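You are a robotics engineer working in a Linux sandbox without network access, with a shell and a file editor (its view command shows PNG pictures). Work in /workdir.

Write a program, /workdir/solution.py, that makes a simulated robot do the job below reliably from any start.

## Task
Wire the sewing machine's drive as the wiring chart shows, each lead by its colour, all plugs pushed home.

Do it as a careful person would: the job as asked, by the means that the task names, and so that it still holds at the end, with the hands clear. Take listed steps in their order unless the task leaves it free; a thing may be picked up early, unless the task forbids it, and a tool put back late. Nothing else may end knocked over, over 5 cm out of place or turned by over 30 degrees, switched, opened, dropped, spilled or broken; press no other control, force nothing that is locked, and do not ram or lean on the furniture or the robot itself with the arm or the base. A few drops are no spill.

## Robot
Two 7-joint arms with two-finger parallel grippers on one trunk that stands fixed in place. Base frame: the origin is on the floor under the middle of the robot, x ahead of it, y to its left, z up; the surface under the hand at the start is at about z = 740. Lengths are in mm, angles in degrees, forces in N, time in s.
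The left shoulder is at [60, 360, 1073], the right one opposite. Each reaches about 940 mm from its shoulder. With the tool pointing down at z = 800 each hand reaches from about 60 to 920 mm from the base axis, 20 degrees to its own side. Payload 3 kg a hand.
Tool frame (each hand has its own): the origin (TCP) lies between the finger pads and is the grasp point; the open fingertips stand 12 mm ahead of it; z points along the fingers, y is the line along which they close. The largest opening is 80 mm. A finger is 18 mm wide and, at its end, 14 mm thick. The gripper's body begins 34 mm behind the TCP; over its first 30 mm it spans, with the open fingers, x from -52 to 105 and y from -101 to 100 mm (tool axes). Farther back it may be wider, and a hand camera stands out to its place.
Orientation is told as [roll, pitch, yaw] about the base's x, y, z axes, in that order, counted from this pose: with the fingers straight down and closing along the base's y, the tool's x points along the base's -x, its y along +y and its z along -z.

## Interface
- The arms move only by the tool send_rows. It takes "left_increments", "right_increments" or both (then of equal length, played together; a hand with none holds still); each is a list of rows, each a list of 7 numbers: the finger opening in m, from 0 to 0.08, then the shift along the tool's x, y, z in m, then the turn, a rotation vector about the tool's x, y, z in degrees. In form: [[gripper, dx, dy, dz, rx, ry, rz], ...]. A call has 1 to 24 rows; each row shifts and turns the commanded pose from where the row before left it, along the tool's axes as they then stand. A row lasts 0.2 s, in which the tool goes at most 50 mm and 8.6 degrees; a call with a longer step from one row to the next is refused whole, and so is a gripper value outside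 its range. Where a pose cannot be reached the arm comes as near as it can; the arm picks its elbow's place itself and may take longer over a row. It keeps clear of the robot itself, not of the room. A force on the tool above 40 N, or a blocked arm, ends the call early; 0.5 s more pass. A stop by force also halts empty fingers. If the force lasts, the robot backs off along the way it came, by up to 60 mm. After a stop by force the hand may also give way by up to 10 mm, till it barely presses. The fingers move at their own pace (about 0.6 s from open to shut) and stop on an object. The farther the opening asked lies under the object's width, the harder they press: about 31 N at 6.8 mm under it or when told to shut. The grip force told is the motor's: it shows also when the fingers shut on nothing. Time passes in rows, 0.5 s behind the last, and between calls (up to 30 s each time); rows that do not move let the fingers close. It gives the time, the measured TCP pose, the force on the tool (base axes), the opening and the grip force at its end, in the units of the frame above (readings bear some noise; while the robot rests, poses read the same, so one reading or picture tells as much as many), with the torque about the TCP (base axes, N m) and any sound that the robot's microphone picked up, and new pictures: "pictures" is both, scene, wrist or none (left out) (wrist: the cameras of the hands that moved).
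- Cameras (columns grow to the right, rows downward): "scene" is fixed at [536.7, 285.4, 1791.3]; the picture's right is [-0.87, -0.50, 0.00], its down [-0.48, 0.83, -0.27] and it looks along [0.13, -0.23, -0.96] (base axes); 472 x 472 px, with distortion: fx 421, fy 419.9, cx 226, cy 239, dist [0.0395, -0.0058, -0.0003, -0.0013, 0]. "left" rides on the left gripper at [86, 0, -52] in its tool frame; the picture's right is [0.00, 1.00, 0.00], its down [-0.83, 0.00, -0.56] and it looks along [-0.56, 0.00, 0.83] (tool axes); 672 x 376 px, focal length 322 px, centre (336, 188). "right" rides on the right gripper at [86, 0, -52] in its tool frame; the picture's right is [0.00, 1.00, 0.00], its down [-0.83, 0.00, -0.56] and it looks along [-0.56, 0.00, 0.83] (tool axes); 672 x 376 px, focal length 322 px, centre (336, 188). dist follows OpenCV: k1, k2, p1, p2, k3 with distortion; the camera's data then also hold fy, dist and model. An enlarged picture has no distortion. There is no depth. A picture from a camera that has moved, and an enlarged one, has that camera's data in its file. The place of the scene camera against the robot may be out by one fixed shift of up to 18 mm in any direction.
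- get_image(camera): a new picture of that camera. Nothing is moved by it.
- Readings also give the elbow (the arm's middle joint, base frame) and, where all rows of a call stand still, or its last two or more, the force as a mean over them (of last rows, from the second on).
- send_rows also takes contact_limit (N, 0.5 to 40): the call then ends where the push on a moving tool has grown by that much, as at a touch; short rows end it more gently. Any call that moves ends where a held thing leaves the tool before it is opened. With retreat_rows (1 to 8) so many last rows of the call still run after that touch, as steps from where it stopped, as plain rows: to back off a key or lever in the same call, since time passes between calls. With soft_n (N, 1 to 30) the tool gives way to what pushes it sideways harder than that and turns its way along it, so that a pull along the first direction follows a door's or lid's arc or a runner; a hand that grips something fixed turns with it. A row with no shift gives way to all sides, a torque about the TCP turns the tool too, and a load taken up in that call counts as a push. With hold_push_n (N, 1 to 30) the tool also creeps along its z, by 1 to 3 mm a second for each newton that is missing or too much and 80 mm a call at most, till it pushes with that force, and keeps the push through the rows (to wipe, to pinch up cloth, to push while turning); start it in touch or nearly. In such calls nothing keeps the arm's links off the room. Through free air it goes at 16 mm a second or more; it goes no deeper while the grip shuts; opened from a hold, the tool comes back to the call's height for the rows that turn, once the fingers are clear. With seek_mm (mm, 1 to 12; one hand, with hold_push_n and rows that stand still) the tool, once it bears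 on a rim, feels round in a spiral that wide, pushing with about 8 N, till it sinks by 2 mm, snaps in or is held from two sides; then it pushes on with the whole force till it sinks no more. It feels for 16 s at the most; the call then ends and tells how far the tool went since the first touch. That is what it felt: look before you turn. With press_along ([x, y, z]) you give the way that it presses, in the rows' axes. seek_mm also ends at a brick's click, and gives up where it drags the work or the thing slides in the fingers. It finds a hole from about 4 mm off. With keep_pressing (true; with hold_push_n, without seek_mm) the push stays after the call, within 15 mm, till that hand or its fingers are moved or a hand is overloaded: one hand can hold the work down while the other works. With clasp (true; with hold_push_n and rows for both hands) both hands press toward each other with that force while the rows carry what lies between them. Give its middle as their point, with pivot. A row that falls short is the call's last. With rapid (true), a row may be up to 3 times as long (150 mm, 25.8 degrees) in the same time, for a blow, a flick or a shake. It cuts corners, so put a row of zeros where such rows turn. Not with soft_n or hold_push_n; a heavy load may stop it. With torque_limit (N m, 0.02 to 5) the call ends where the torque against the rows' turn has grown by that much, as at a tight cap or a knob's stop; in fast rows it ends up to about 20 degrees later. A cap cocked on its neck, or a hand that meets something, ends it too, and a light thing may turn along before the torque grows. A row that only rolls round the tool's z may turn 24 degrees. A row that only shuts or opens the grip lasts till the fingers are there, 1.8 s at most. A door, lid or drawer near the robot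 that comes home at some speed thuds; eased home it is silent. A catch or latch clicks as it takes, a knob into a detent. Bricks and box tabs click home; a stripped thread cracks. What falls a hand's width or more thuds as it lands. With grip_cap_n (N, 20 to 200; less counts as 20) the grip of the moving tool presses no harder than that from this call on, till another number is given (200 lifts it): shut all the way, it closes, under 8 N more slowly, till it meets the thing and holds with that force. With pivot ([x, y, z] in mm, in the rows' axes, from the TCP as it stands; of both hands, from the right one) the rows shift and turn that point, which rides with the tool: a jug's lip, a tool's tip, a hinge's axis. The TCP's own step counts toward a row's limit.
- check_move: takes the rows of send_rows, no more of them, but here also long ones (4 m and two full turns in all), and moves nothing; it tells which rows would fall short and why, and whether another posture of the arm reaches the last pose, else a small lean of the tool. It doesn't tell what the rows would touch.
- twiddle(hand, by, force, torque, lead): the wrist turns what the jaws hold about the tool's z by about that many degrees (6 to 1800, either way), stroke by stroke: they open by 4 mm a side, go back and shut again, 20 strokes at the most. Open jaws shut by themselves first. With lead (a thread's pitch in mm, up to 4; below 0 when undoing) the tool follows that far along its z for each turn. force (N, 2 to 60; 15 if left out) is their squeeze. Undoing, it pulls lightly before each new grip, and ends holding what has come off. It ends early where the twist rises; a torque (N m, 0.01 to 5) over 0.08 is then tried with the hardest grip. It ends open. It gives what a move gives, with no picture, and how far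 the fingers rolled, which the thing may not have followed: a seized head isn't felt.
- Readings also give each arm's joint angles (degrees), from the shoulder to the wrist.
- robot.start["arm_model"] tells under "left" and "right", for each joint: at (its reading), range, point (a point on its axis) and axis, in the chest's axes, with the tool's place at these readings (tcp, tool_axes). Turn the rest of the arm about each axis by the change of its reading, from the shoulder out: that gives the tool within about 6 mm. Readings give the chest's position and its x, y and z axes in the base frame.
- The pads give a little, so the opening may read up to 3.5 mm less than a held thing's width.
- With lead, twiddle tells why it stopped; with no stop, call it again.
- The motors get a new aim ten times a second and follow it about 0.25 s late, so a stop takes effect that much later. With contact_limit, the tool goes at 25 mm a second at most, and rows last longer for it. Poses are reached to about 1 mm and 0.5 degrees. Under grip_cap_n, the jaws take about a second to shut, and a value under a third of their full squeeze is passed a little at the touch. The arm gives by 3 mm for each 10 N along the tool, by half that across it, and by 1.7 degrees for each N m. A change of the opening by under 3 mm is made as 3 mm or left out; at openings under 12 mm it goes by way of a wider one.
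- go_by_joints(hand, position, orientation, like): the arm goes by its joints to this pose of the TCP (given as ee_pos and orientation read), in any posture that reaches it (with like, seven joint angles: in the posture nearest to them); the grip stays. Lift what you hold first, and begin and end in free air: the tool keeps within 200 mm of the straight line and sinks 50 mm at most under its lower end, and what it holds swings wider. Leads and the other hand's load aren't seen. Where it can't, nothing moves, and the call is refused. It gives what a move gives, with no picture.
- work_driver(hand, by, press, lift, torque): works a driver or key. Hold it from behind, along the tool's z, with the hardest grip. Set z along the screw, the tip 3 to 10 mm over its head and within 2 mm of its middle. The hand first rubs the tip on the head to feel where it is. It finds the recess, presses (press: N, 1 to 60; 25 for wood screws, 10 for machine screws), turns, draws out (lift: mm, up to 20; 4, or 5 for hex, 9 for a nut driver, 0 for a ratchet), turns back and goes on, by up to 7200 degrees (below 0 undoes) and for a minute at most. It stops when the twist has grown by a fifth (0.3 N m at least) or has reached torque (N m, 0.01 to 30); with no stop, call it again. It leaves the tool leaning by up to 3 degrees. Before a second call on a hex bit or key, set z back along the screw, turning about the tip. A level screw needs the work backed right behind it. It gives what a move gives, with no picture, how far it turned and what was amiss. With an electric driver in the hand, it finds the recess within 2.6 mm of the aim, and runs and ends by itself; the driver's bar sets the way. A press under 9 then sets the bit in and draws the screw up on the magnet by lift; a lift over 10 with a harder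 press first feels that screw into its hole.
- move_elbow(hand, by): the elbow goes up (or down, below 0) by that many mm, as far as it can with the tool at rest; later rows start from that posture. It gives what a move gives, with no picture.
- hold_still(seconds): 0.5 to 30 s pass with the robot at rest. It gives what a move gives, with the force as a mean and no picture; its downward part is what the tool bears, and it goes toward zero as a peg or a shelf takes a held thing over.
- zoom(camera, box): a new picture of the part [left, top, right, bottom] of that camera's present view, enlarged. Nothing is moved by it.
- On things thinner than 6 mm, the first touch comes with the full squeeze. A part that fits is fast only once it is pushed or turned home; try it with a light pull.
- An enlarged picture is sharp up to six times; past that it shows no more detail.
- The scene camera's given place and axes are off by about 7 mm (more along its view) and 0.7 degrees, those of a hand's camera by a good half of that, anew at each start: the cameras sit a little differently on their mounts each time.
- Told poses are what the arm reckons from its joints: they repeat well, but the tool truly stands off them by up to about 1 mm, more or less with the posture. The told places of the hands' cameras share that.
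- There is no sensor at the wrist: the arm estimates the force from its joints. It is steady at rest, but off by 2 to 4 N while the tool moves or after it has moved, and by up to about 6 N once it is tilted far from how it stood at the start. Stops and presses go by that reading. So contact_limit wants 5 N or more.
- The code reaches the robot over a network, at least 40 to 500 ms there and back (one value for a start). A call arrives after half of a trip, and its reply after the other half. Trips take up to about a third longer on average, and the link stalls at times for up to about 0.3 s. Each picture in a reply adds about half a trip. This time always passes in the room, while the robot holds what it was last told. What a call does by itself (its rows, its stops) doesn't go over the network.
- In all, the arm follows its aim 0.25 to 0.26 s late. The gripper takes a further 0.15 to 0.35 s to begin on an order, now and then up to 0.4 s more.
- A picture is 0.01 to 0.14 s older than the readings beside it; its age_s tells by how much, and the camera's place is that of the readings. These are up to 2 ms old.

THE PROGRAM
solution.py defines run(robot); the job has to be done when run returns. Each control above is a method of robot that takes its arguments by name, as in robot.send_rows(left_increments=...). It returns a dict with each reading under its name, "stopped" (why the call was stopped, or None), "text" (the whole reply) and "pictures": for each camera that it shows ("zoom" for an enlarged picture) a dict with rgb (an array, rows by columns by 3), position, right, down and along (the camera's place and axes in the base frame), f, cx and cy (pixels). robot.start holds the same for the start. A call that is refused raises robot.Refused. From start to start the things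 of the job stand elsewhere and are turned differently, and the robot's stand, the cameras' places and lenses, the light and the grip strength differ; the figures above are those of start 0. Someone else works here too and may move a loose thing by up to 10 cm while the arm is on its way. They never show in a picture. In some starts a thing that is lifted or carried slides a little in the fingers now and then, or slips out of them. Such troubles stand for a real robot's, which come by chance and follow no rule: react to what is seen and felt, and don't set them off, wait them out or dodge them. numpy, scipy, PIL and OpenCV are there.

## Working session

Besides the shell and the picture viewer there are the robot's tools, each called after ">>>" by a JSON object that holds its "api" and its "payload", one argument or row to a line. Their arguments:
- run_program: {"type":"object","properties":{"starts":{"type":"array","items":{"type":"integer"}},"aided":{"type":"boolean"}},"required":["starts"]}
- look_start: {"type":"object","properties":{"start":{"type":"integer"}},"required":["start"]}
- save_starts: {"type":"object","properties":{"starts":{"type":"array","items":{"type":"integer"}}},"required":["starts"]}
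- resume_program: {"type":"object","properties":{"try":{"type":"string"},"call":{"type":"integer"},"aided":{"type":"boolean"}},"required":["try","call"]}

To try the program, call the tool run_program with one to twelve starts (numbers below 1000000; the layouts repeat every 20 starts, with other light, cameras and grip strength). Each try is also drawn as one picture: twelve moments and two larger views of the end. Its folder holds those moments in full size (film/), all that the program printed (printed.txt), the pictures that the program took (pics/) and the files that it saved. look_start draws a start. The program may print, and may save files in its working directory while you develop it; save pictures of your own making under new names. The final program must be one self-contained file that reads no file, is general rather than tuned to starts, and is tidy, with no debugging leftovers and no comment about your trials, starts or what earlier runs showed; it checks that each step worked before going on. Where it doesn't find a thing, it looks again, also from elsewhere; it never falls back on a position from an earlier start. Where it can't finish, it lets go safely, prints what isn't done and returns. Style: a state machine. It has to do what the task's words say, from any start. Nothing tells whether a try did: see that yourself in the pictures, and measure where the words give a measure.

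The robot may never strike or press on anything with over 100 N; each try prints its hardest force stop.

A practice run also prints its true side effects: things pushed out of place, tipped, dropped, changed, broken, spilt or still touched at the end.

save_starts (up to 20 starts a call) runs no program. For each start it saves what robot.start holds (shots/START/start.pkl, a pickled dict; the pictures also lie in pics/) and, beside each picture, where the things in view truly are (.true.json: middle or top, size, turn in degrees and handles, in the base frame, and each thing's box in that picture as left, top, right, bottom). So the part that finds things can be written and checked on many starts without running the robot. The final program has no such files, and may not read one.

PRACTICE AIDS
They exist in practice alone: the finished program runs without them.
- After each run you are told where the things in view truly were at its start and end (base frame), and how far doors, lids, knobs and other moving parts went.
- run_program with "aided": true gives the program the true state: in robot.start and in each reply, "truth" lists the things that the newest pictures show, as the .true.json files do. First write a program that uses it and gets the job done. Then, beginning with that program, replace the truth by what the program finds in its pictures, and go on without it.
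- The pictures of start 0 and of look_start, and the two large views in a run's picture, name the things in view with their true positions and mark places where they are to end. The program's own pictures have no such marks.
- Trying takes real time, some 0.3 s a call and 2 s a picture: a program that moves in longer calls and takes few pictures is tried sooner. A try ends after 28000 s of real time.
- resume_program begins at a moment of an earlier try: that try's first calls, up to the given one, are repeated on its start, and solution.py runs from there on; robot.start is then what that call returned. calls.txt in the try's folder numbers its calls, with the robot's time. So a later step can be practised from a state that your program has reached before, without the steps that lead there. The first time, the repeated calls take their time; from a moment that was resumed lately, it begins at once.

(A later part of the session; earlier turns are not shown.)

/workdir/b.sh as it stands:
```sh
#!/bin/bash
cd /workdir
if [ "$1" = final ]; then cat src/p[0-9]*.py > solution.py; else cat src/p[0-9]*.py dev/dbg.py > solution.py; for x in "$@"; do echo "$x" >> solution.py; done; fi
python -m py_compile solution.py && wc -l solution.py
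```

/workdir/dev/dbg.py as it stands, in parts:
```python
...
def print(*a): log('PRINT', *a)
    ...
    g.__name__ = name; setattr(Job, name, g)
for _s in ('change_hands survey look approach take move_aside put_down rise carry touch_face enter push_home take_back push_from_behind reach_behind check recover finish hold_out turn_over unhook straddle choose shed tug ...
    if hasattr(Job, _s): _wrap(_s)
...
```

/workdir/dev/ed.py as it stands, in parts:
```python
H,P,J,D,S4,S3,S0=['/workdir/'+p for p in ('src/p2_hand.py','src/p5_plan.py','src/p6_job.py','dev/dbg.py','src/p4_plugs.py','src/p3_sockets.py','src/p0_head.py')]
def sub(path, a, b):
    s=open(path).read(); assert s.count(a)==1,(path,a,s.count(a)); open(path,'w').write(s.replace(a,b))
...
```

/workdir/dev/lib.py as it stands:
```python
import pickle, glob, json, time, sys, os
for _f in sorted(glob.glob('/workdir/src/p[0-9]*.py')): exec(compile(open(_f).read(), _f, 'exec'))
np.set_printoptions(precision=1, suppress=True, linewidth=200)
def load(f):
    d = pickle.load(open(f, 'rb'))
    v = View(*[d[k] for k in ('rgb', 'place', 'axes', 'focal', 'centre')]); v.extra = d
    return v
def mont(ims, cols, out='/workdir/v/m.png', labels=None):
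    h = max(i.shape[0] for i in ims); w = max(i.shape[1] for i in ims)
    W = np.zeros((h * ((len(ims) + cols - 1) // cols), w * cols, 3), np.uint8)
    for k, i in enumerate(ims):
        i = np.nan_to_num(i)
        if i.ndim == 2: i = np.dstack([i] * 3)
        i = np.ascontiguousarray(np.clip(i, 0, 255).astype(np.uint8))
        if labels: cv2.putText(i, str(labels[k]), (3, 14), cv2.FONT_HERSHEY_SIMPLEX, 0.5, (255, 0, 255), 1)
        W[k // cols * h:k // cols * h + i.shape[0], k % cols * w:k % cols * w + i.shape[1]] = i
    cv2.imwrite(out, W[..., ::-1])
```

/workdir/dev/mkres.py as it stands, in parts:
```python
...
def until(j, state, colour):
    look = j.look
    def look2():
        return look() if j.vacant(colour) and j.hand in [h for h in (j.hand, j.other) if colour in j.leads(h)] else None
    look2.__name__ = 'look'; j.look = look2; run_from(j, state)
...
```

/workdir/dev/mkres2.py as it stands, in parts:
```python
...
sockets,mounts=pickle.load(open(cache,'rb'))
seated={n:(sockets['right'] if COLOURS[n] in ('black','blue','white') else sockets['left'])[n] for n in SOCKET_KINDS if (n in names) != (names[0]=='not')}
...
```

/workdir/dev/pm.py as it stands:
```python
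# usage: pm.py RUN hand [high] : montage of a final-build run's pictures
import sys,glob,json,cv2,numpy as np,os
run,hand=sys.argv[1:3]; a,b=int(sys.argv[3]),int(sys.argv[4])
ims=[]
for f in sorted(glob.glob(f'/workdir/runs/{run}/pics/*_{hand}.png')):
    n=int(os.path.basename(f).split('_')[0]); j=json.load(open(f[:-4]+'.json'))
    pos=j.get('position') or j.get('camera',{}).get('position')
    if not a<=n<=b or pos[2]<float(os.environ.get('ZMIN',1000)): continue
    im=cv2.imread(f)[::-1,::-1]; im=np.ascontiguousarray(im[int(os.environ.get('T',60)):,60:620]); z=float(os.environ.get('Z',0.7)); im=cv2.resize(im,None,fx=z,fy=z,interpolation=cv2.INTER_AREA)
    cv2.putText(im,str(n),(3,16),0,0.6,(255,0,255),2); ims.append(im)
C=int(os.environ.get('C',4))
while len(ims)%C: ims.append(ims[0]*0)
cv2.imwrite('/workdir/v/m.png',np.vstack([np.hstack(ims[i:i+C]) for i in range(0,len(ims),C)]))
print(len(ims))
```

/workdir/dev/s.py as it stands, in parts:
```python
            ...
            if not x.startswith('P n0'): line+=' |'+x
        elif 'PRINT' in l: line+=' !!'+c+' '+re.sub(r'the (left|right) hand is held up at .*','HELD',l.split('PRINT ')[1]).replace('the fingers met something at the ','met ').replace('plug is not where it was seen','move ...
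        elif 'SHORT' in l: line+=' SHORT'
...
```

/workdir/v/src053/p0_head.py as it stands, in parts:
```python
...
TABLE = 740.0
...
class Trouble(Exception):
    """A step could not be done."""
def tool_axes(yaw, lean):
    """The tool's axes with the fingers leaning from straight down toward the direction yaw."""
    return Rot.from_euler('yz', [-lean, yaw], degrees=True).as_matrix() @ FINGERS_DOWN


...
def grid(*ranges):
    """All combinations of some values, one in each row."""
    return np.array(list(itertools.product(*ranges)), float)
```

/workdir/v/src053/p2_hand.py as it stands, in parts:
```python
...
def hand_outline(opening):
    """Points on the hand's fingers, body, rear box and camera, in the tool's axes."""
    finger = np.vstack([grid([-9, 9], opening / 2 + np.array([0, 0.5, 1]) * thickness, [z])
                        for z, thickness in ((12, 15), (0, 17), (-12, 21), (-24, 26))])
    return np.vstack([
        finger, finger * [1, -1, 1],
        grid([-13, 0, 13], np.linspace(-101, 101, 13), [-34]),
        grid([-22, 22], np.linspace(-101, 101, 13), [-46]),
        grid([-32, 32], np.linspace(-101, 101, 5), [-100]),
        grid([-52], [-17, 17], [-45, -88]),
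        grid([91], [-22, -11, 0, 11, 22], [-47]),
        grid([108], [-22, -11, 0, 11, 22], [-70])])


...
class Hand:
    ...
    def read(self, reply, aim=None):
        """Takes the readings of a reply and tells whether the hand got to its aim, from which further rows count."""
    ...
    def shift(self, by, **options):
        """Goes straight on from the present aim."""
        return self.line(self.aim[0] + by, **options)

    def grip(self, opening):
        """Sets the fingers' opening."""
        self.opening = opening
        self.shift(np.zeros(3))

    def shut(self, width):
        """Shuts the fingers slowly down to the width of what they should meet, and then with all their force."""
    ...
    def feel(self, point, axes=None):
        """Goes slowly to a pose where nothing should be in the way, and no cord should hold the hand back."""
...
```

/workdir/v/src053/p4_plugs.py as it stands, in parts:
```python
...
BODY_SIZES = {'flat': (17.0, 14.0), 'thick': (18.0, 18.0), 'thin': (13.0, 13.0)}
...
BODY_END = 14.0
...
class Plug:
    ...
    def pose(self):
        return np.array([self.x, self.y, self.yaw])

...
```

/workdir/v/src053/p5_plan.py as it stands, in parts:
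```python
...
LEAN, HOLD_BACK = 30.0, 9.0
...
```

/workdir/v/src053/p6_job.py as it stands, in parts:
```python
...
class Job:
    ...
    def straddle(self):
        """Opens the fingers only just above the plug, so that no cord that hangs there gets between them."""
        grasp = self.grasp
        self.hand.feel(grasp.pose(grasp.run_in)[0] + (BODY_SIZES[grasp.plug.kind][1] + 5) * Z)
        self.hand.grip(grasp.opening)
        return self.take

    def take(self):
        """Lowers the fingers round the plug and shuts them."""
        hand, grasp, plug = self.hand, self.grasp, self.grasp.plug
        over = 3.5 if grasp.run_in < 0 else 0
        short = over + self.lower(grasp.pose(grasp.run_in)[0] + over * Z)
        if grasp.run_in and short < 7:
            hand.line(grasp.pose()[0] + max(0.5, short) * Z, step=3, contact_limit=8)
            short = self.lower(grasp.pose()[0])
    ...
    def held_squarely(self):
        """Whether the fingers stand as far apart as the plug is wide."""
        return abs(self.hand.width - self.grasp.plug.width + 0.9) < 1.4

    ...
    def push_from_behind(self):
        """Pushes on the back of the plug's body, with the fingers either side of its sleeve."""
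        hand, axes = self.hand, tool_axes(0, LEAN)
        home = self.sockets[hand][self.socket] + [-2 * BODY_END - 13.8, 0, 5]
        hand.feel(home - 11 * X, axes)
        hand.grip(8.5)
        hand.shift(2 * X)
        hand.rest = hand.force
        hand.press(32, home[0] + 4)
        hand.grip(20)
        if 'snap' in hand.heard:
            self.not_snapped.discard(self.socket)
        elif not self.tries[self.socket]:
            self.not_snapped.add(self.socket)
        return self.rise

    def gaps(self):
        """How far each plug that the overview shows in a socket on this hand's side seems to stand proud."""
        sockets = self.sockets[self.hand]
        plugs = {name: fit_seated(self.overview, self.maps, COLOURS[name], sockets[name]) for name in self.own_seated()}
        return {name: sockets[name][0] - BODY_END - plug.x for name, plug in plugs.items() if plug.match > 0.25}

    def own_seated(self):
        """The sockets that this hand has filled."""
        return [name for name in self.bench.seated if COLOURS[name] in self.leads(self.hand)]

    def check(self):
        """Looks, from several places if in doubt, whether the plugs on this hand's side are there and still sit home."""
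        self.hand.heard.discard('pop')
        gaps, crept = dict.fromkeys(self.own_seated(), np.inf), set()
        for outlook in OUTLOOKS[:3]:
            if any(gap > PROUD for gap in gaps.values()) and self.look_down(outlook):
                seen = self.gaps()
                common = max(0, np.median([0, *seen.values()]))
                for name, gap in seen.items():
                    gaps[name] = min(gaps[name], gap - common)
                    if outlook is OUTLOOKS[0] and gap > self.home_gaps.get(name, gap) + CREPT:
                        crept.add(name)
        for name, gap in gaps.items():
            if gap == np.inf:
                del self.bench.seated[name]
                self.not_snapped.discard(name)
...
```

View /workdir/v/m.png

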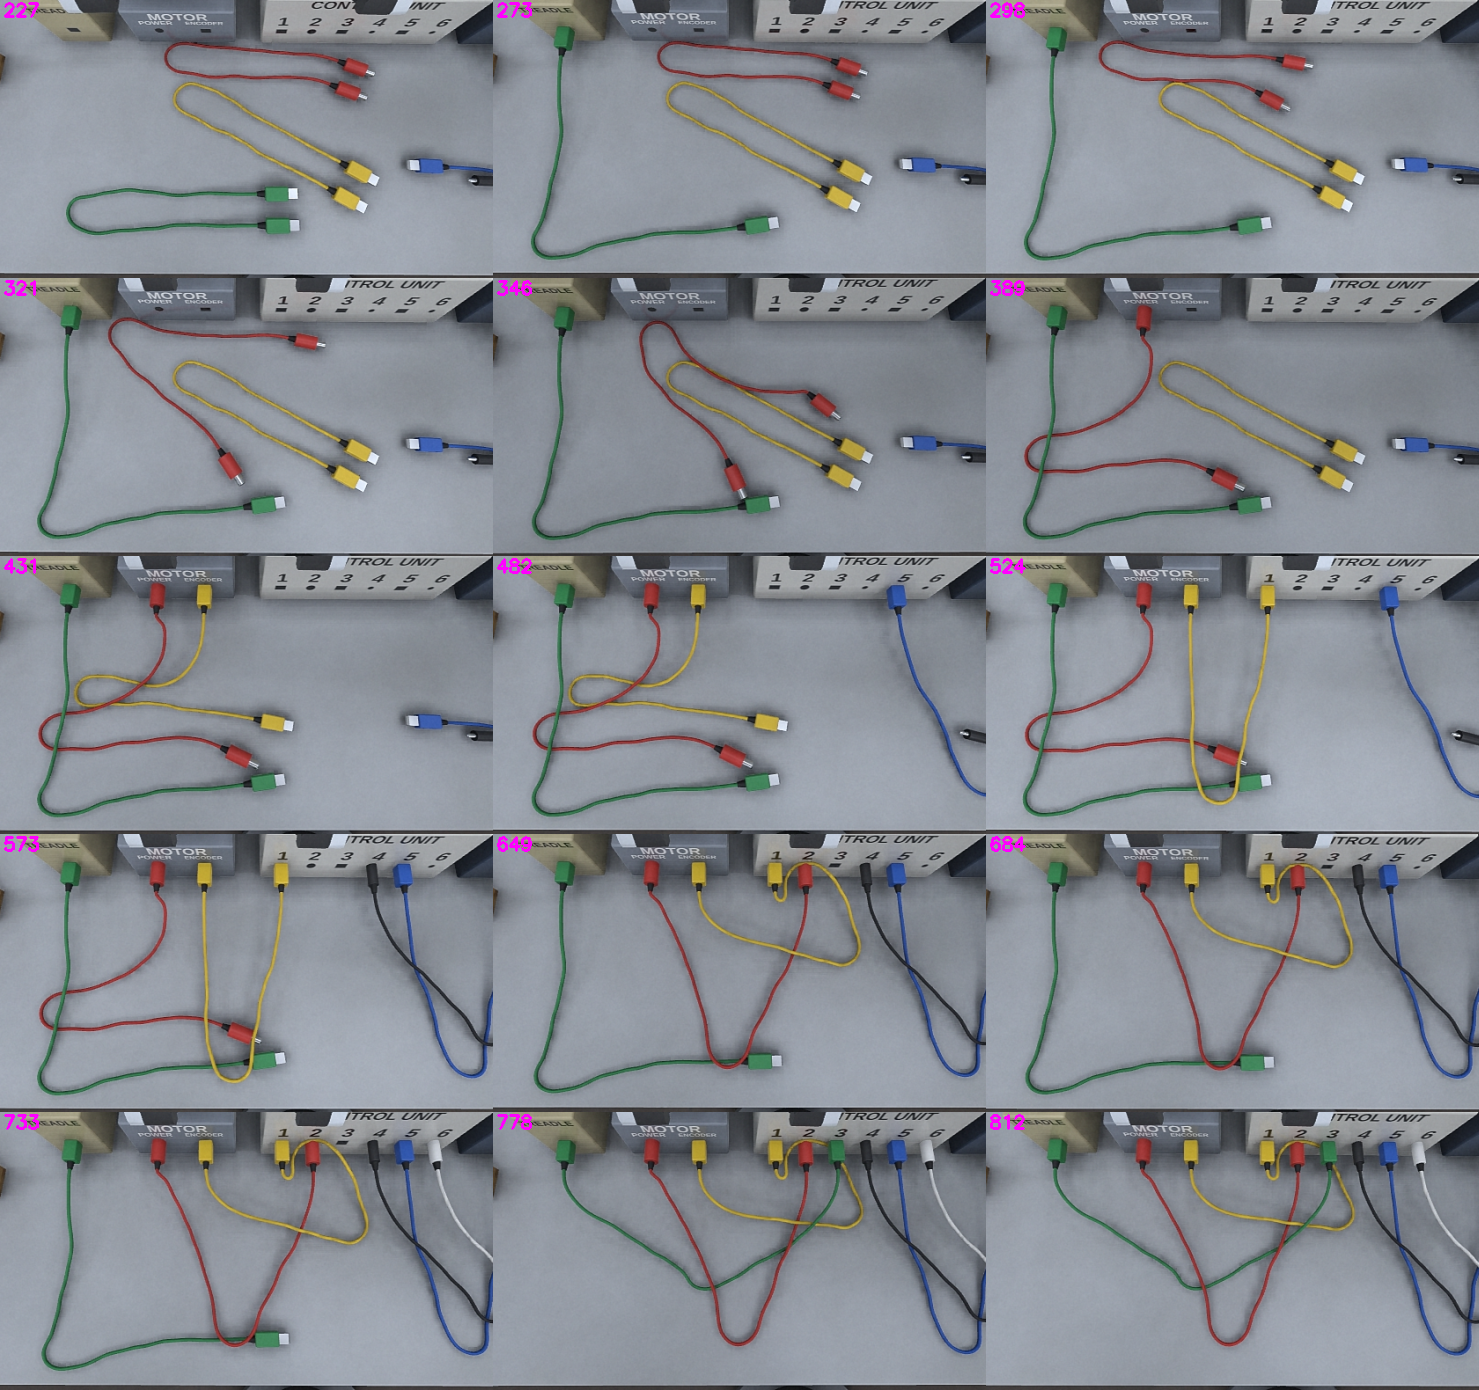

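```bash
cd /workdir && cat dev/mkres.py; L="runs/04[0-3]_*/log.txt runs/052*/log.txt"; echo push_home total $(cat $L | grep -c "NOTE push_home"), nosnap $(cat $L | grep "NOTE push_home" | grep -vc snap); grep -H -A12 "NOTE push_home" $L | grep -E "NOTE (push_home|behind)" | grep -v "push_home.*snap" | cut -c1-120 | head -20; grep -h -A60 "NOTE push_home.*\] $" $L | grep "NOTE behind" | awk '{print $NF}' | sort | uniq -c | sort -n | tail; echo take_back $(cat $L | grep -c "STATE take_back"); cat $L | grep PRINT | sed -E 's/.*PRINT //; s/\[.*//; s/left|right/H/; s/red|green|blue|black|white|yellow/C/' | sort | uniq -c | sort -nr; ls -d runs/04[0-3]_* runs/052* | wc -l
```

```text
# usage: mkres.py RUN CALL bodyfile : builds solution.py that resumes with the job's state; bodyfile defines go(j)
import sys,re,pickle,glob,os,subprocess,numpy as np
run,call,body=sys.argv[1],int(sys.argv[2]),open(sys.argv[3]).read()
d='/workdir/runs/'+run
m=pickle.load(open(d+'/model.pk' if os.path.exists(d+'/model.pk') else '/workdir/shots/%s/start.pkl'%run.split('start')[1],'rb'))
model={k:m[k] for k in ('arm_model','chest position')}
sockets={};mounts={};seated={};hand='right'
for l in open(d+'/log.txt'):
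    w=l.split()
    if len(w)<3 or not w[1].startswith('c'): continue
    if int(w[1][1:])>call: break
    if w[2]=='STATE': hand=w[4]
    if w[2]=='pic':
        p=pickle.load(open(d+'/'+w[3]+'.pkl','rb'))
        if p['sockets']: sockets[p['hand']]={k:v.tolist() for k,v in p['sockets'].items()}; mounts[p['hand']]=p['mount'].tolist()
        seated={k:v.tolist() for k,v in p['seated'].items()}; sock=p['socket']
    if w[2]=='NOTE' and w[3]=='push_home': seated[sock]=sockets[hand][sock]
subprocess.run(['/workdir/b.sh'])
open('/workdir/solution.py','a').write(f'''
{body}
def run(robot):
    r = _Robot(robot); r.start = dict(robot.start, **{model!r})
    j = _job[0] = Job(r)
    if {hand!r} == 'left': j.hand, j.other = j.other, j.hand
    for h in j.hand, j.other:
        if h.name in {sockets!r}:
            j.sockets[h] = {{k: np.array(v) for k, v in {sockets!r}[h.name].items()}}; h.mount = np.array({mounts!r}[h.name])
        h.opening = 0 if r.start[h.name + '_finger_force'] > 15 else h.width
    j.bench = j.hand.bench = j.other.bench = Bench(np.mean([j.sockets[j.hand][n] for n in '123456'], 0))
    j.bench.seated = {{k: np.array(v) for k, v in {seated!r}.items()}}
    try: go(j)
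    except Exception: log(traceback.format_exc()); builtins.print(traceback.format_exc()[-300:])
def run_from(j, state):
    j.survey, first = state, j.survey
    def once():
        j.survey = first; return state()
    once.__name__ = state.__name__; j.survey = once; j.run()
    builtins.print('END t=%d' % _T[0], 'vacant', [n for c in CHART for n in j.vacant(c)], 'troubles', j.troubles)
def until(j, state, colour):
    look = j.look
    def look2():
        return look() if j.vacant(colour) and j.hand in [h for h in (j.hand, j.other) if colour in j.leads(h)] else None
    look2.__name__ = 'look'; j.look = look2; run_from(j, state)
def spy(j, target, place):
    o = j.other; d = target - place
    yaw = np.degrees(np.arctan2(d[1], d[0])); lean = np.degrees(np.arctan2(np.hypot(d[0], d[1]), -d[2])) - 34
    o.aim_camera(place, yaw, lean); return o.look()
''')
push_home total 361, nosnap 6
runs/042_start41/log.txt: 626.0 c391   NOTE push_home n10 [17.6 -1.7 -0.2] 
runs/042_start51/log.txt:1177.0 c703   NOTE push_home n18 [ 7.7  0.7 -0.7] 
runs/042_start64/log.txt: 278.8 c165   NOTE push_home n20 [16.2 -0.5 -0.7] 
runs/043_start59/log.txt: 794.1 c475   NOTE push_home n17 [ 8.9  0.2 -0.1] 
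runs/043_start59/log.txt: 969.9 c586   NOTE push_home n14 [ 6.4  0.5 -4.3] 
runs/052_start119/log.txt:1236.5 c731   NOTE push_home n16 [ 7.   1.5 -2.6] 
      1 3.5]
      6 snap
take_back 3
     13 approach: the C plug is not where it was seen
      6 carry: the H hand is held up at 
      5 take: the fingers met something at the C plug
      3 move_aside: the H hand is held up at 
      1 take: the H fingers were stopped as they shut
32
```

```bash
cd /workdir && python - <<'E'
import glob,os
for run in ('054_start124','054_start159','054_start138'):
    pics=sorted((os.path.basename(f)[:-4] for f in glob.glob(f'runs/{run}/pics/*.png') if not os.path.basename(f).startswith('000')),key=lambda s:int(s.split('_')[0]))
    calls=[l.split()[0] for l in open(f'runs/{run}/calls.txt') if 'get_image' in l]
    print(run,len(pics),len(calls),' '.join(f'{p[:5]}={c}' for p,c in zip(pics,calls) if int(c)>300))
E
C=4 Z=0.66 python dev/pm.py 054_start138 left 200 1100
```

```text
054_start124 52 52 346_l=304 351_l=309 389_l=345 393_l=348 431_l=385 436_r=389 439_r=392 478_r=430 482_l=433 486_l=437 524_l=474 528_r=478 531_r=481 570_r=518 573_l=521 576_l=524 649_l=595 684_l=629 688_r=633 692_r=637 733_l=677 736_l=680 778_l=721 812_l=754 815_r=757
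054_start159 78 78 348_l=307 353_l=311 375_l=332 379_l=336 442_l=396 445_l=399 465_l=418 468_l=421 506_l=457 510_r=461 513_r=464 551_r=501 556_l=505 559_l=508 602_l=550 608_r=555 611_r=558 654_r=600 657_r=603 671_r=616 674_r=619 687_r=632 690_r=635 703_r=647 706_r=650 727_r=671 730_r=674 768_r=711 772_l=715 776_l=718 814_l=756 819_r=760 822_r=763 841_r=782 844_r=785 857_r=798 861_r=801 874_r=814 877_r=817 889_r=829 892_r=832 914_r=853 917_r=856 938_r=877 941_r=880 954_r=893 958_r=896 973_l=911 976_l=914 1015_=952 1020_=957
054_start138 76 76 351_l=309 355_l=313 384_l=340 388_l=344 432_l=386 436_l=390 449_l=402 453_l=406 465_l=418 470_l=422 482_l=434 486_l=438 502_l=453 506_l=457 522_l=472 525_r=475 529_r=479 536_r=486 540_r=489 579_r=527 582_l=530 586_l=534 599_l=546 603_l=550 615_l=562 619_l=566 632_l=578 636_l=582 658_l=603 662_l=607 702_l=646 705_r=649 708_r=652 746_r=689 749_l=692 753_l=696 775_l=717 779_l=721 804_l=745 808_l=749 850_l=790 853_r=793 857_r=797 884_r=823 886_r=825 890_r=829 932_l=870 935_l=873 972_l=909 975_r=912 977_r=914
24
```

View /workdir/v/m.png

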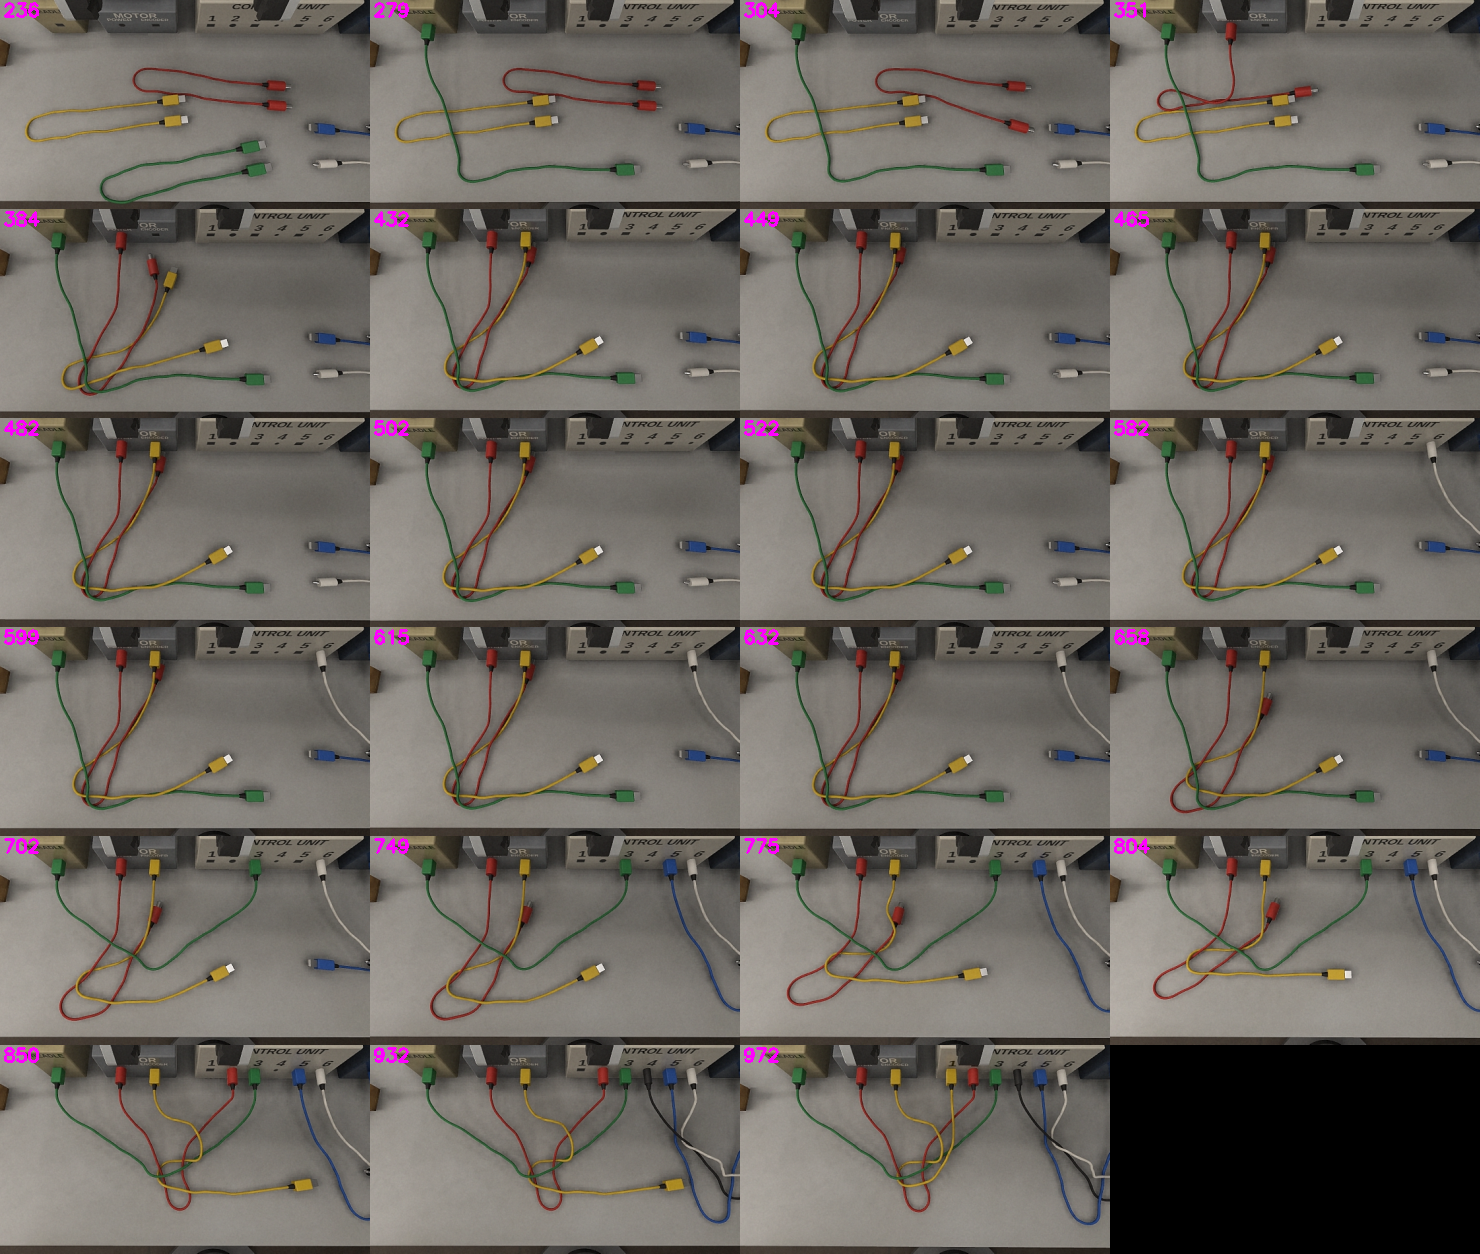

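```bash
cd /workdir && cat dev/ed.py && python - <<'E'
exec(open('/workdir/dev/ed.py').read())
sub('src/p2_hand.py','''    """Points on the hand's fingers, body, rear box and camera, in the tool's axes."""''','''    """Points on and between the hand's fingers, and on its body, rear box and camera, in the tool's axes."""''')
sub('src/p2_hand.py','''        finger, finger * [1, -1, 1],
''','''        finger, finger * [1, -1, 1],
        grid([-9, 9], opening * np.array([-0.25, 0, 0.25]), [12, -12]),
''')
sub('src/p6_job.py','''        """Opens the fingers only just above the plug, so that no cord that hangs there gets between them."""
        grasp = self.grasp
        self.hand.feel(grasp.pose(grasp.run_in)[0] + (BODY_SIZES[grasp.plug.kind][1] + 5) * Z)
        self.hand.grip(grasp.opening)
        return self.take
''','''        """Opens the fingers only just above the plug, so that no cord that hangs there gets between them.

        They open wider if they meet the plug on their way down, since it then stands on an edge.
        """
        hand, grasp, wider = self.hand, self.grasp, 0
        try:
            hand.feel(grasp.pose(grasp.run_in)[0] + (BODY_SIZES[grasp.plug.kind][1] + 5) * Z)
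        except Trouble:
            hand.shift(6 * Z)
            wider = 6
        hand.grip(min(80, grasp.opening + wider))
        return self.take
''')
sub('src/p6_job.py','''        elif not self.tries[self.socket]:
            self.not_snapped.add(self.socket)
        return self.rise
''','''        elif not self.tries[self.socket]:
            self.not_snapped.add(self.socket)
            if self.tries['pull', self.socket] < 2:
                return self.pull_out
        return self.rise

    def pull_out(self):
        """Takes a plug that will not go home out of its socket again."""
        hand, plug, socket = self.hand, self.grasp.plug, self.sockets[self.hand][self.socket]
        self.tries['pull', self.socket] += 1
        hand.grip(plug.width + 6)
        hand.feel(np.r_[min(hand.tcp[0] + 18, socket[0] - BODY_END - HOLD_BACK), socket[1], socket[2] + self.over_plug],
                  tool_axes(0, self.grasp.lean))
        hand.shut(plug.width)
        if not (self.held_squarely() and hand.shift(-24 * X, step=2) and self.held_squarely()):
            raise Trouble(f'the {plug.colour} plug does not come out of the socket {self.socket}')
        del self.bench.seated[self.socket]
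        self.not_snapped.discard(self.socket)
        return self.shake_off

    def shake_off(self):
        """Tips the held plug steeply down and draws it back, so that a cord that rides on its tip slides off."""
        hand = self.hand
        point = np.array([self.bench.face - 110, hand.tcp[1], TABLE + 75])
        hand.feel(point)
        hand.feel(point, tool_axes(0, -30))
        hand.feel(point + [-40, 0, 20])
        return self.carry
''')
E
sed -i 's/ hold_out turn_over / hold_out turn_over pull_out shake_off /' dev/dbg.py
cat > dev/g.py <<'E'
def go(j):
    global EXTRA_AFTER
    EXTRA_AFTER = ('pull_out', 'shake_off', 'carry')
    until(j, j.look, 'red')
E
python dev/mkres2.py 054_start124 left 'not 2 3 6' dev/g.py
```

```text
H,P,J,D,S4,S3,S0=['/workdir/'+p for p in ('src/p2_hand.py','src/p5_plan.py','src/p6_job.py','dev/dbg.py','src/p4_plugs.py','src/p3_sockets.py','src/p0_head.py')]
def sub(path, a, b):
    s=open(path).read(); assert s.count(a)==1,(path,a,s.count(a)); open(path,'w').write(s.replace(a,b))
def between(path, a, b, new):
    s=open(path).read(); assert s.count(a)==1,(path,a,s.count(a)); i=s.index(a); j=s.index(b,i) if b else len(s); open(path,'w').write(s[:i]+new+s[j:])
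1698 solution.py
```

>>> {"api": "resume_program", "payload": {
  "try": "054_start124",
  "call": 520
}}

```text
start 124: the program ran to its end; ended at 1002 s after 119 calls; force stops 1, the hardest at 40 N; side effects: none; picture: runs/056_start124/film.png
truly, at the start (base frame, mm): red lead middle [614.0, 191.0, 743.0]; red plug middle [606.0, 45.0, 749.0], turned -21.0 degrees; red plug middle [572.0, 58.0, 749.0], turned -21.0 degrees; yellow lead middle [521.0, 187.0, 743.0]; yellow plug middle [468.0, 53.0, 747.0], turned -29.0 degrees; yellow plug middle [436.0, 70.0, 747.0], turned -29.0 degrees; green lead middle [421.0, 297.0, 743.0]; green plug middle [442.0, 154.0, 747.0], turned 1.0 degrees; green plug middle [406.0, 153.0, 747.0], turned 1.0 degrees; blue lead middle [514.0, -188.0, 744.0]; blue plug middle [581.0, -60.0, 747.0], turned -20.0 degrees; blue plug middle [548.0, -48.0, 747.0], turned -20.0 degrees; black lead middle [482.0, -206.0, 745.0]; black plug middle [491.0, -62.0, 746.0], turned -3.0 degrees; black plug middle [464.0, -68.0, 746.0], turned -3.0 degrees; white lead middle [425.0, -243.0, 743.0]
truly, at the end (base frame, mm): red lead middle [506.0, 205.0, 751.0]; red plug middle [632.0, 305.0, 774.0], turned 90.0 degrees; red plug middle [632.0, 109.0, 774.0], turned 89.0 degrees; yellow lead middle [555.0, 128.0, 758.0]; yellow plug middle [632.0, 245.0, 774.0], turned 92.0 degrees; yellow plug middle [632.0, 148.0, 774.0], turned 89.0 degrees; green lead middle [440.0, 365.0, 748.0]; green plug middle [632.0, 415.0, 774.0], turned 90.0 degrees; green plug middle [404.0, 168.0, 747.0], turned 4.0 degrees; blue lead middle [494.0, -76.0, 753.0]; blue plug middle [632.0, -147.0, 774.0], turned -90.0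 degrees; blue plug middle [632.0, -8.0, 774.0], turned -90.0 degrees; black lead middle [510.0, -107.0, 757.0]; black plug middle [631.0, -248.0, 774.0], turned -90.0 degrees; black plug middle [631.0, 31.0, 774.0], turned -90.0 degrees; white lead middle [418.0, -332.0, 747.0]
END t=1002 vacant ['3', '6'] troubles 0
```

```bash
cd /workdir && grep -E "STATE|NOTE|PRINT|heard|limit|pic" runs/056_start124/log.txt | grep -v "'contact_limit': 10}" | cut -c1-190 | tail -62; cat dev/xm.py | head -20
```

```text
   0.0 c0 STATE look left
 856.5 c2     pic 001_look
 856.5 c2 STATE choose left
 856.5 c2 STATE approach left
 864.2 c5     pic 002_approach
 864.2 c5 STATE straddle left
 867.9 c8 STATE take left
 870.1 c9     send l {'contact_limit': 8} [437.4, 208.0, 755.9] [-0.1, -30.3, -107.0] F [-2.8, -0.6, 1.7] w 24.0 0.0 J [ -12   26   28  145   55   23 -147] 
 872.4 c10   NOTE took w 16.5 dz 0.4 carry
 872.4 c10 STATE carry left
 893.2 c24     pic 003_after_carry
 893.2 c24 STATE touch_face left
 896.6 c25     send l {'contact_limit': 5} [607.9, 109.0, 789.6] [0.1, -30.0, 0.1] F [-3.0, 0.7, -0.6] T [-0.05, -0.28, 0.06] w 16.8 30.1 J [ 55  40 -26 129  10 -10  28] stopped in row 14 (l
 899.3 c28   NOTE face hold 9.9 enter
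 899.3 c28 STATE enter left
 902.5 c29     send l {'contact_limit': 8} [611.9, 108.9, 781.6] [0.1, -30.0, 0.1] F [-2.9, 1.1, 0.6] T [-0.16, -0.22, 0.0] w 16.8 29.9 J [ 54  41 -25 128  10 -11  28] stopped in row 13 (lef
 902.5 c29   NOTE enter n1 [ 4.  -0.   0.2] 
 902.5 c29 STATE push_home left
 917.6 c47   NOTE push_home n18 [12.1 -1.4 -0.3] 
 917.6 c47 STATE push_from_behind left
 936.5 c69   NOTE behind [-43.   -0.5   5.3] 
 936.5 c69 STATE pull_out left
 944.3 c75     pic 004_after_pull_out
 944.3 c75 STATE shake_off left
 953.2 c82     pic 005_after_shake_off
 953.2 c82 STATE carry left
 969.5 c96     pic 006_after_carry
 969.5 c96 STATE touch_face left
 973.0 c97     send l {'contact_limit': 5} [608.1, 109.0, 789.8] [0.0, -29.9, 0.2] F [-2.5, 2.0, -0.3] T [-0.05, -0.32, 0.01] w 16.8 29.0 J [ 56  40 -34 127 -31 -10  66] stopped in row 14 (l
 975.7 c100   NOTE face hold 9.7 enter
 975.7 c100 STATE enter left
 978.8 c101     send l {'contact_limit': 8} [612.6, 108.7, 781.6] [0.0, -29.9, 0.2] F [-1.3, 3.0, 0.6] T [-0.27, -0.08, 0.06] w 16.8 29.0 J [ 55  42 -33 126 -30 -10  65] stopped in row 13 (l
 978.8 c101   NOTE enter n1 [ 4.5 -0.2  0.2] 
 978.8 c101 STATE push_home left
 985.1 c109     send l  [621.3, 108.8, 781.7] [0.2, -29.1, -0.2] F [-21.3, 1.8, 0.3] w 16.8 28.9 J [ 51  41 -30 124 -31  -8  64] heard: snap
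 989.1 c113   NOTE push_home n12 [13.8 -0.1  0.8] snap
 989.1 c113 STATE rise left
# usage: xm.py RUN [pattern] : montage of the debug pictures *_x.pkl
exec(open('/workdir/dev/lib.py').read())
fs=sorted(glob.glob('/workdir/runs/%s/*_%s.pkl'%(sys.argv[1],sys.argv[2] if len(sys.argv)>2 else 'x')))
z=float(os.environ.get('Z',1)); box=eval(os.environ.get('B','20,300,196,476'))
mont([cv2.resize(np.ascontiguousarray(load(f).rgb[::-1,::-1][box[0]:box[1],box[2]:box[3]]),None,fx=z,fy=z) for f in fs],int(os.environ.get('C',5)),labels=[os.path.basename(f)[:3] for f in fs])
```

```bash
cd /workdir && B=0,376,96,576 C=3 python dev/xm.py 056_start124 '*'
```

```text
(no output)
```

View /workdir/v/m.png

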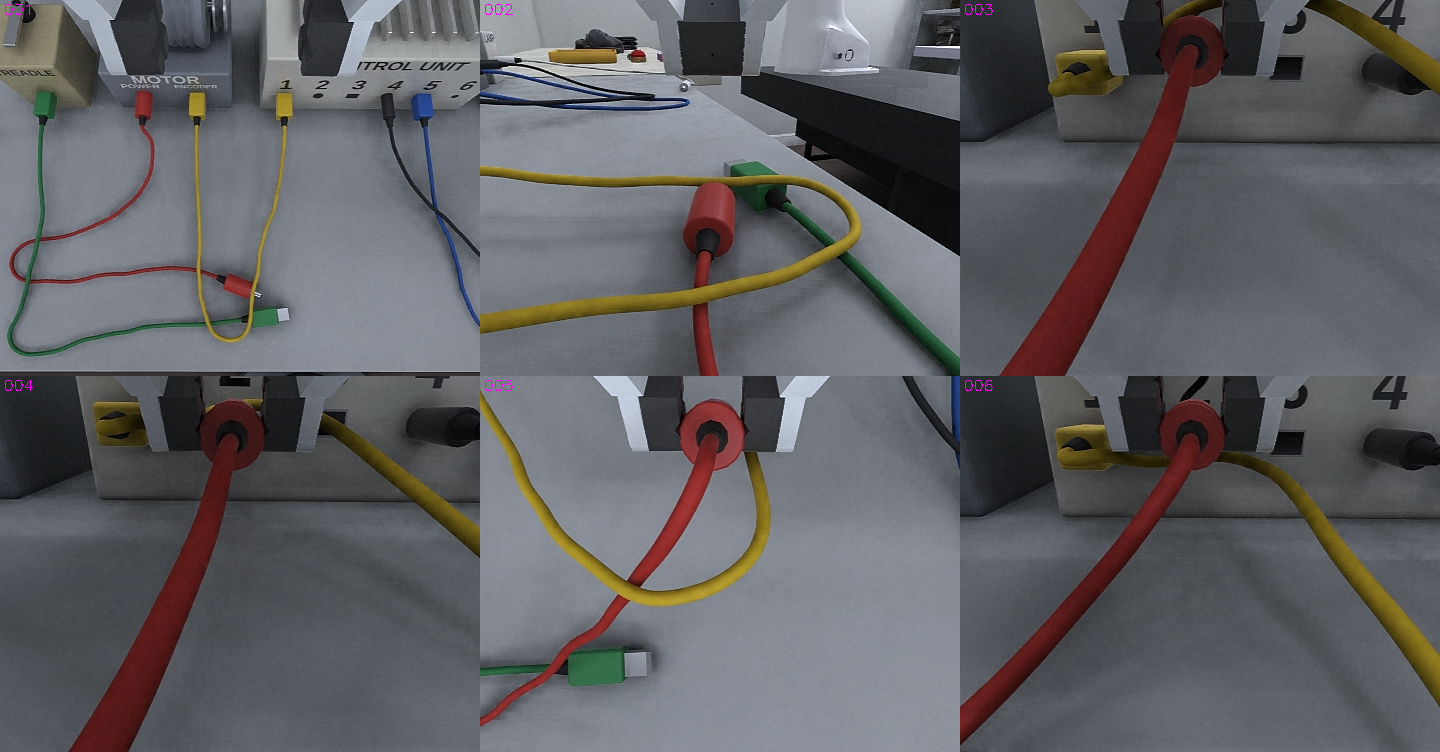

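```bash
cd /workdir && cat > dev/g.py <<'E'
def go(j):
    global EXTRA_AFTER
    EXTRA_AFTER = ('take', 'carry', 'straddle')
    until(j, j.look, 'blue')
E
python dev/mkres2.py 054_start159 right 'not 1 3 5 6' dev/g.py
```

```text
1698 solution.py
```

>>> {"api": "resume_program", "payload": {
  "try": "054_start159",
  "call": 554
}}

```text
start 159: the program ran to its end; ended at 1123 s after 79 calls; force stops 0; side effects: none; picture: runs/057_start159/film.png
truly, at the start (base frame, mm): red lead middle [709.0, 181.0, 743.0]; red plug middle [707.0, 37.0, 749.0], turned -8.0 degrees; red plug middle [671.0, 42.0, 749.0], turned -8.0 degrees; yellow lead middle [551.0, 190.0, 743.0]; yellow plug middle [556.0, 47.0, 747.0], turned -4.0 degrees; yellow plug middle [520.0, 48.0, 747.0], turned -6.0 degrees; green lead middle [580.0, 274.0, 744.0]; green plug middle [637.0, 147.0, 747.0], turned 11.0 degrees; green plug middle [599.0, 125.0, 747.0], turned 14.0 degrees; blue lead middle [709.0, -267.0, 743.0]; blue plug middle [681.0, -123.0, 747.0], turned 36.0 degrees; blue plug middle [652.0, -144.0, 747.0], turned 36.0 degrees; black lead middle [614.0, -171.0, 743.0]; black plug middle [640.0, -33.0, 746.0], turned 29.0 degrees; black plug middle [609.0, -50.0, 746.0], turned 29.0 degrees; white lead middle [496.0, -166.0, 743.0]
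truly, at the end (base frame, mm): red lead middle [602.0, 209.0, 756.0]; red plug middle [732.0, 305.0, 774.0], turned 90.0 degrees; red plug middle [732.0, 109.0, 773.0], turned 90.0 degrees; yellow lead middle [556.0, 229.0, 750.0]; yellow plug middle [732.0, 245.0, 774.0], turned 90.0 degrees; yellow plug middle [521.0, 54.0, 747.0], turned -6.0 degrees; green lead middle [559.0, 360.0, 748.0]; green plug middle [732.0, 415.0, 774.0], turned 90.0 degrees; green plug middle [588.0, 177.0, 747.0], turned 20.0 degrees; blue lead middle [596.0, -82.0, 751.0]; blue plug middle [733.0, -147.0, 774.0], turned -90.0 degrees; blue plug middle [732.0, -8.0, 773.0], turned -90.0 degrees; black lead middle [615.0, -95.0, 755.0]; black plug middle [730.0, -247.0, 774.0], turned -92.0 degrees; black plug middle [731.0, 30.0, 774.0], turned -89.0 degrees; white lead middle [538.0, -257.0, 749.0]
END t=1123 vacant ['1', '3', '6'] troubles 1
```

>>> {"api": "resume_program", "payload": {
  "try": "054_start159",
  "call": 599
}}

```text
start 159: the program ran to its end; ended at 1242 s after 99 calls; force stops 0; side effects: none; picture: runs/058_start159/film.png
truly, at the start (base frame, mm): red lead middle [709.0, 181.0, 743.0]; red plug middle [707.0, 37.0, 749.0], turned -8.0 degrees; red plug middle [671.0, 42.0, 749.0], turned -8.0 degrees; yellow lead middle [551.0, 190.0, 743.0]; yellow plug middle [556.0, 47.0, 747.0], turned -4.0 degrees; yellow plug middle [520.0, 48.0, 747.0], turned -6.0 degrees; green lead middle [580.0, 274.0, 744.0]; green plug middle [637.0, 147.0, 747.0], turned 11.0 degrees; green plug middle [599.0, 125.0, 747.0], turned 14.0 degrees; blue lead middle [709.0, -267.0, 743.0]; blue plug middle [681.0, -123.0, 747.0], turned 36.0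 degrees; blue plug middle [652.0, -144.0, 747.0], turned 36.0 degrees; black lead middle [614.0, -171.0, 743.0]; black plug middle [640.0, -33.0, 746.0], turned 29.0 degrees; black plug middle [609.0, -50.0, 746.0], turned 29.0 degrees; white lead middle [496.0, -166.0, 743.0]
truly, at the end (base frame, mm): red lead middle [602.0, 209.0, 756.0]; red plug middle [732.0, 305.0, 774.0], turned 90.0 degrees; red plug middle [732.0, 109.0, 773.0], turned 90.0 degrees; yellow lead middle [556.0, 229.0, 750.0]; yellow plug middle [732.0, 245.0, 774.0], turned 90.0 degrees; yellow plug middle [521.0, 54.0, 747.0], turned -6.0 degrees; green lead middle [559.0, 360.0, 748.0]; green plug middle [732.0, 415.0, 774.0], turned 90.0 degrees; green plug middle [588.0, 177.0, 747.0], turned 20.0 degrees; blue lead middle [577.0, -180.0, 748.0]; blue plug middle [733.0, -147.0, 774.0], turned -90.0 degrees; blue plug middle [572.0, -73.0, 753.0], turned -27.0 degrees; black lead middle [616.0, -96.0, 754.0]; black plug middle [730.0, -247.0, 774.0], turned -91.0 degrees; black plug middle [731.0, 30.0, 774.0], turned -89.0 degrees; white lead middle [612.0, -191.0, 757.0]
END t=1241 vacant ['1', '3', '5'] troubles 0
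```

```bash
cd /workdir && for r in 057 058; do echo == $r; grep -E "STATE|NOTE|PRINT|heard|grasp|pic" runs/${r}_start159/log.txt | cut -c1-150 | tail -70; done; B=0,376,136,536 C=4 Z=0.9 python dev/xm.py 058_start159 '*'
```

```text
== 057
   0.0 c0 STATE look right
 989.7 c2     pic 001_look
 989.7 c2 STATE choose right
 989.7 c2   grasp blue(577.2 -161.2 140 m0.92) BEHIND (583 -168 132) sk-8 ln30 op29 c0.9 5 cpu 0.5
 989.7 c2 STATE approach right
 997.8 c5     pic 002_approach
 997.8 c5 STATE straddle right
1002.0 c9     pic 003_after_straddle
1002.0 c9 STATE take right
1011.4 c11   NOTE took w 17.4 dz -0.3 carry
1011.4 c12     pic 004_after_take
1011.4 c12 STATE carry right
1019.9 c19     send r {'contact_limit': 10} [597.7, -134.0, 814.5] [0.6, -30.2, 103.7] F [-1.4, -1.1, 0.5] T [0.2, -0.01, -0.1] w 0.0 18.6 J [  -4   3
1032.7 c25 PRINT carry: the blue plug has slipped
1032.7 c25 STATE recover right
1033.8 c26 STATE rise right
1046.7 c32 STATE look right
1048.4 c34     pic 005_look
1048.4 c34 STATE choose right
1048.4 c34   grasp blue(597.5 -82.9 105 m0.97) BEHIND (600 -92 105) sk0 ln30 op25 c0.4 5 cpu 0.4
1048.4 c34 STATE approach right
1056.6 c38     pic 006_approach
1056.6 c38 STATE straddle right
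1061.0 c42     pic 007_after_straddle
1061.0 c42 STATE take right
1065.3 c44   NOTE took w 16.6 dz -0.1 carry
1065.3 c45     pic 008_after_take
1065.3 c45 STATE carry right
1088.6 c59     pic 009_after_carry
1088.6 c59 STATE touch_face right
1095.4 c63   NOTE face hold 11.0 enter
1095.4 c63 STATE enter right
1099.5 c64   NOTE enter n1 [ 7.4 -0.5  0.9] 
1099.5 c64 STATE push_home right
1103.4 c68     send r  [720.9, -8.2, 782.5] [-0.1, -29.4, 0.2] F [-12.3, -1.6, 0.9] w 16.3 21.7 J [ 49  55 -23  94   1   9  38] heard: snap
1109.0 c73   NOTE push_home n9 [13.2 -0.3  1.1] snap
1109.0 c73 STATE rise right
== 058
   0.0 c0 STATE look right
1084.5 c2     pic 001_look
1084.5 c2 STATE choose right
1084.5 c2   grasp blue(622.6 -97.7 28 m0.90) BEHIND (615 -102 28) sk0 ln30 op25 c0.4 5 cpu 0.5
1084.5 c2 STATE approach right
1091.1 c5     pic 002_approach
1091.1 c5 STATE straddle right
1097.6 c11     pic 003_after_straddle
1097.6 c11 STATE take right
1103.5 c14   NOTE took w 20.4 dz 0.7 move_aside
1103.5 c15     pic 004_after_take
1103.5 c15 STATE move_aside right
1108.8 c19   NOTE spot BEHIND (593 -87 28) sk0 ln30 op25 c0.9 w 20.4
1108.8 c19 STATE put_down right
1112.0 c21 STATE rise right
1124.4 c27 STATE look right
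1126.2 c29     pic 005_look
1126.2 c29 STATE choose right
1126.2 c29   grasp blue(601.0 -77.9 38 m0.88) BEHIND (594 -83 38) sk0 ln30 op25 c0.4 5 cpu 0.3
1126.2 c29 STATE approach right
1132.7 c32     pic 006_approach
1132.7 c32 STATE straddle right
1137.4 c36     pic 007_after_straddle
1137.4 c36 STATE take right
1141.5 c38   NOTE took w 20.0 dz 0.0 move_aside
1141.5 c39     pic 008_after_take
1141.5 c39 STATE move_aside right
1146.8 c43   NOTE spot BEHIND (568 -84 38) sk0 ln30 op25 c1.1 w 20.0
1146.8 c43 STATE put_down right
1150.1 c45 STATE rise right
1162.5 c51 STATE look right
1164.5 c53     pic 009_look
1164.5 c53 STATE choose right
1164.5 c53   grasp white(470.5 -56.1 97 m0.83) BEHIND (472 -65 97) sk0 ln30 op19 c0.3 6 cpu 0.6
1164.5 c53 STATE approach right
1171.4 c56     pic 010_approach
1171.4 c56 STATE straddle right
1176.0 c60     pic 011_after_straddle
1176.0 c60 STATE take right
1180.2 c62   NOTE took w 11.8 dz 0.2 carry
1180.2 c63     pic 012_after_take
1180.2 c63 STATE carry right
1199.9 c75     pic 013_after_carry
1199.9 c75 STATE touch_face right
1206.6 c79   NOTE face hold 12.1 enter
1206.6 c79 STATE enter right
1210.2 c80   NOTE enter n1 [ 5.7 -0.1  0. ] 
1210.2 c80 STATE push_home right
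1215.0 c85     send r  [722.1, -47.4, 782.5] [-0.1, -29.5, 0.2] F [-16.3, 0.8, 1.8] w 11.8 21.9 J [ 46  53 -22  99   2   6  34] heard: snap
1220.0 c89   NOTE push_home n9 [12.4 -0.3  0.2] snap
1220.0 c89 STATE rise right
1234.3 c95 STATE look right
1236.0 c97     pic 014_look
1236.0 c97 STATE choose right
1236.0 c97   grasp -> change_hands cpu 0.4
1236.0 c97 STATE change_hands right
```

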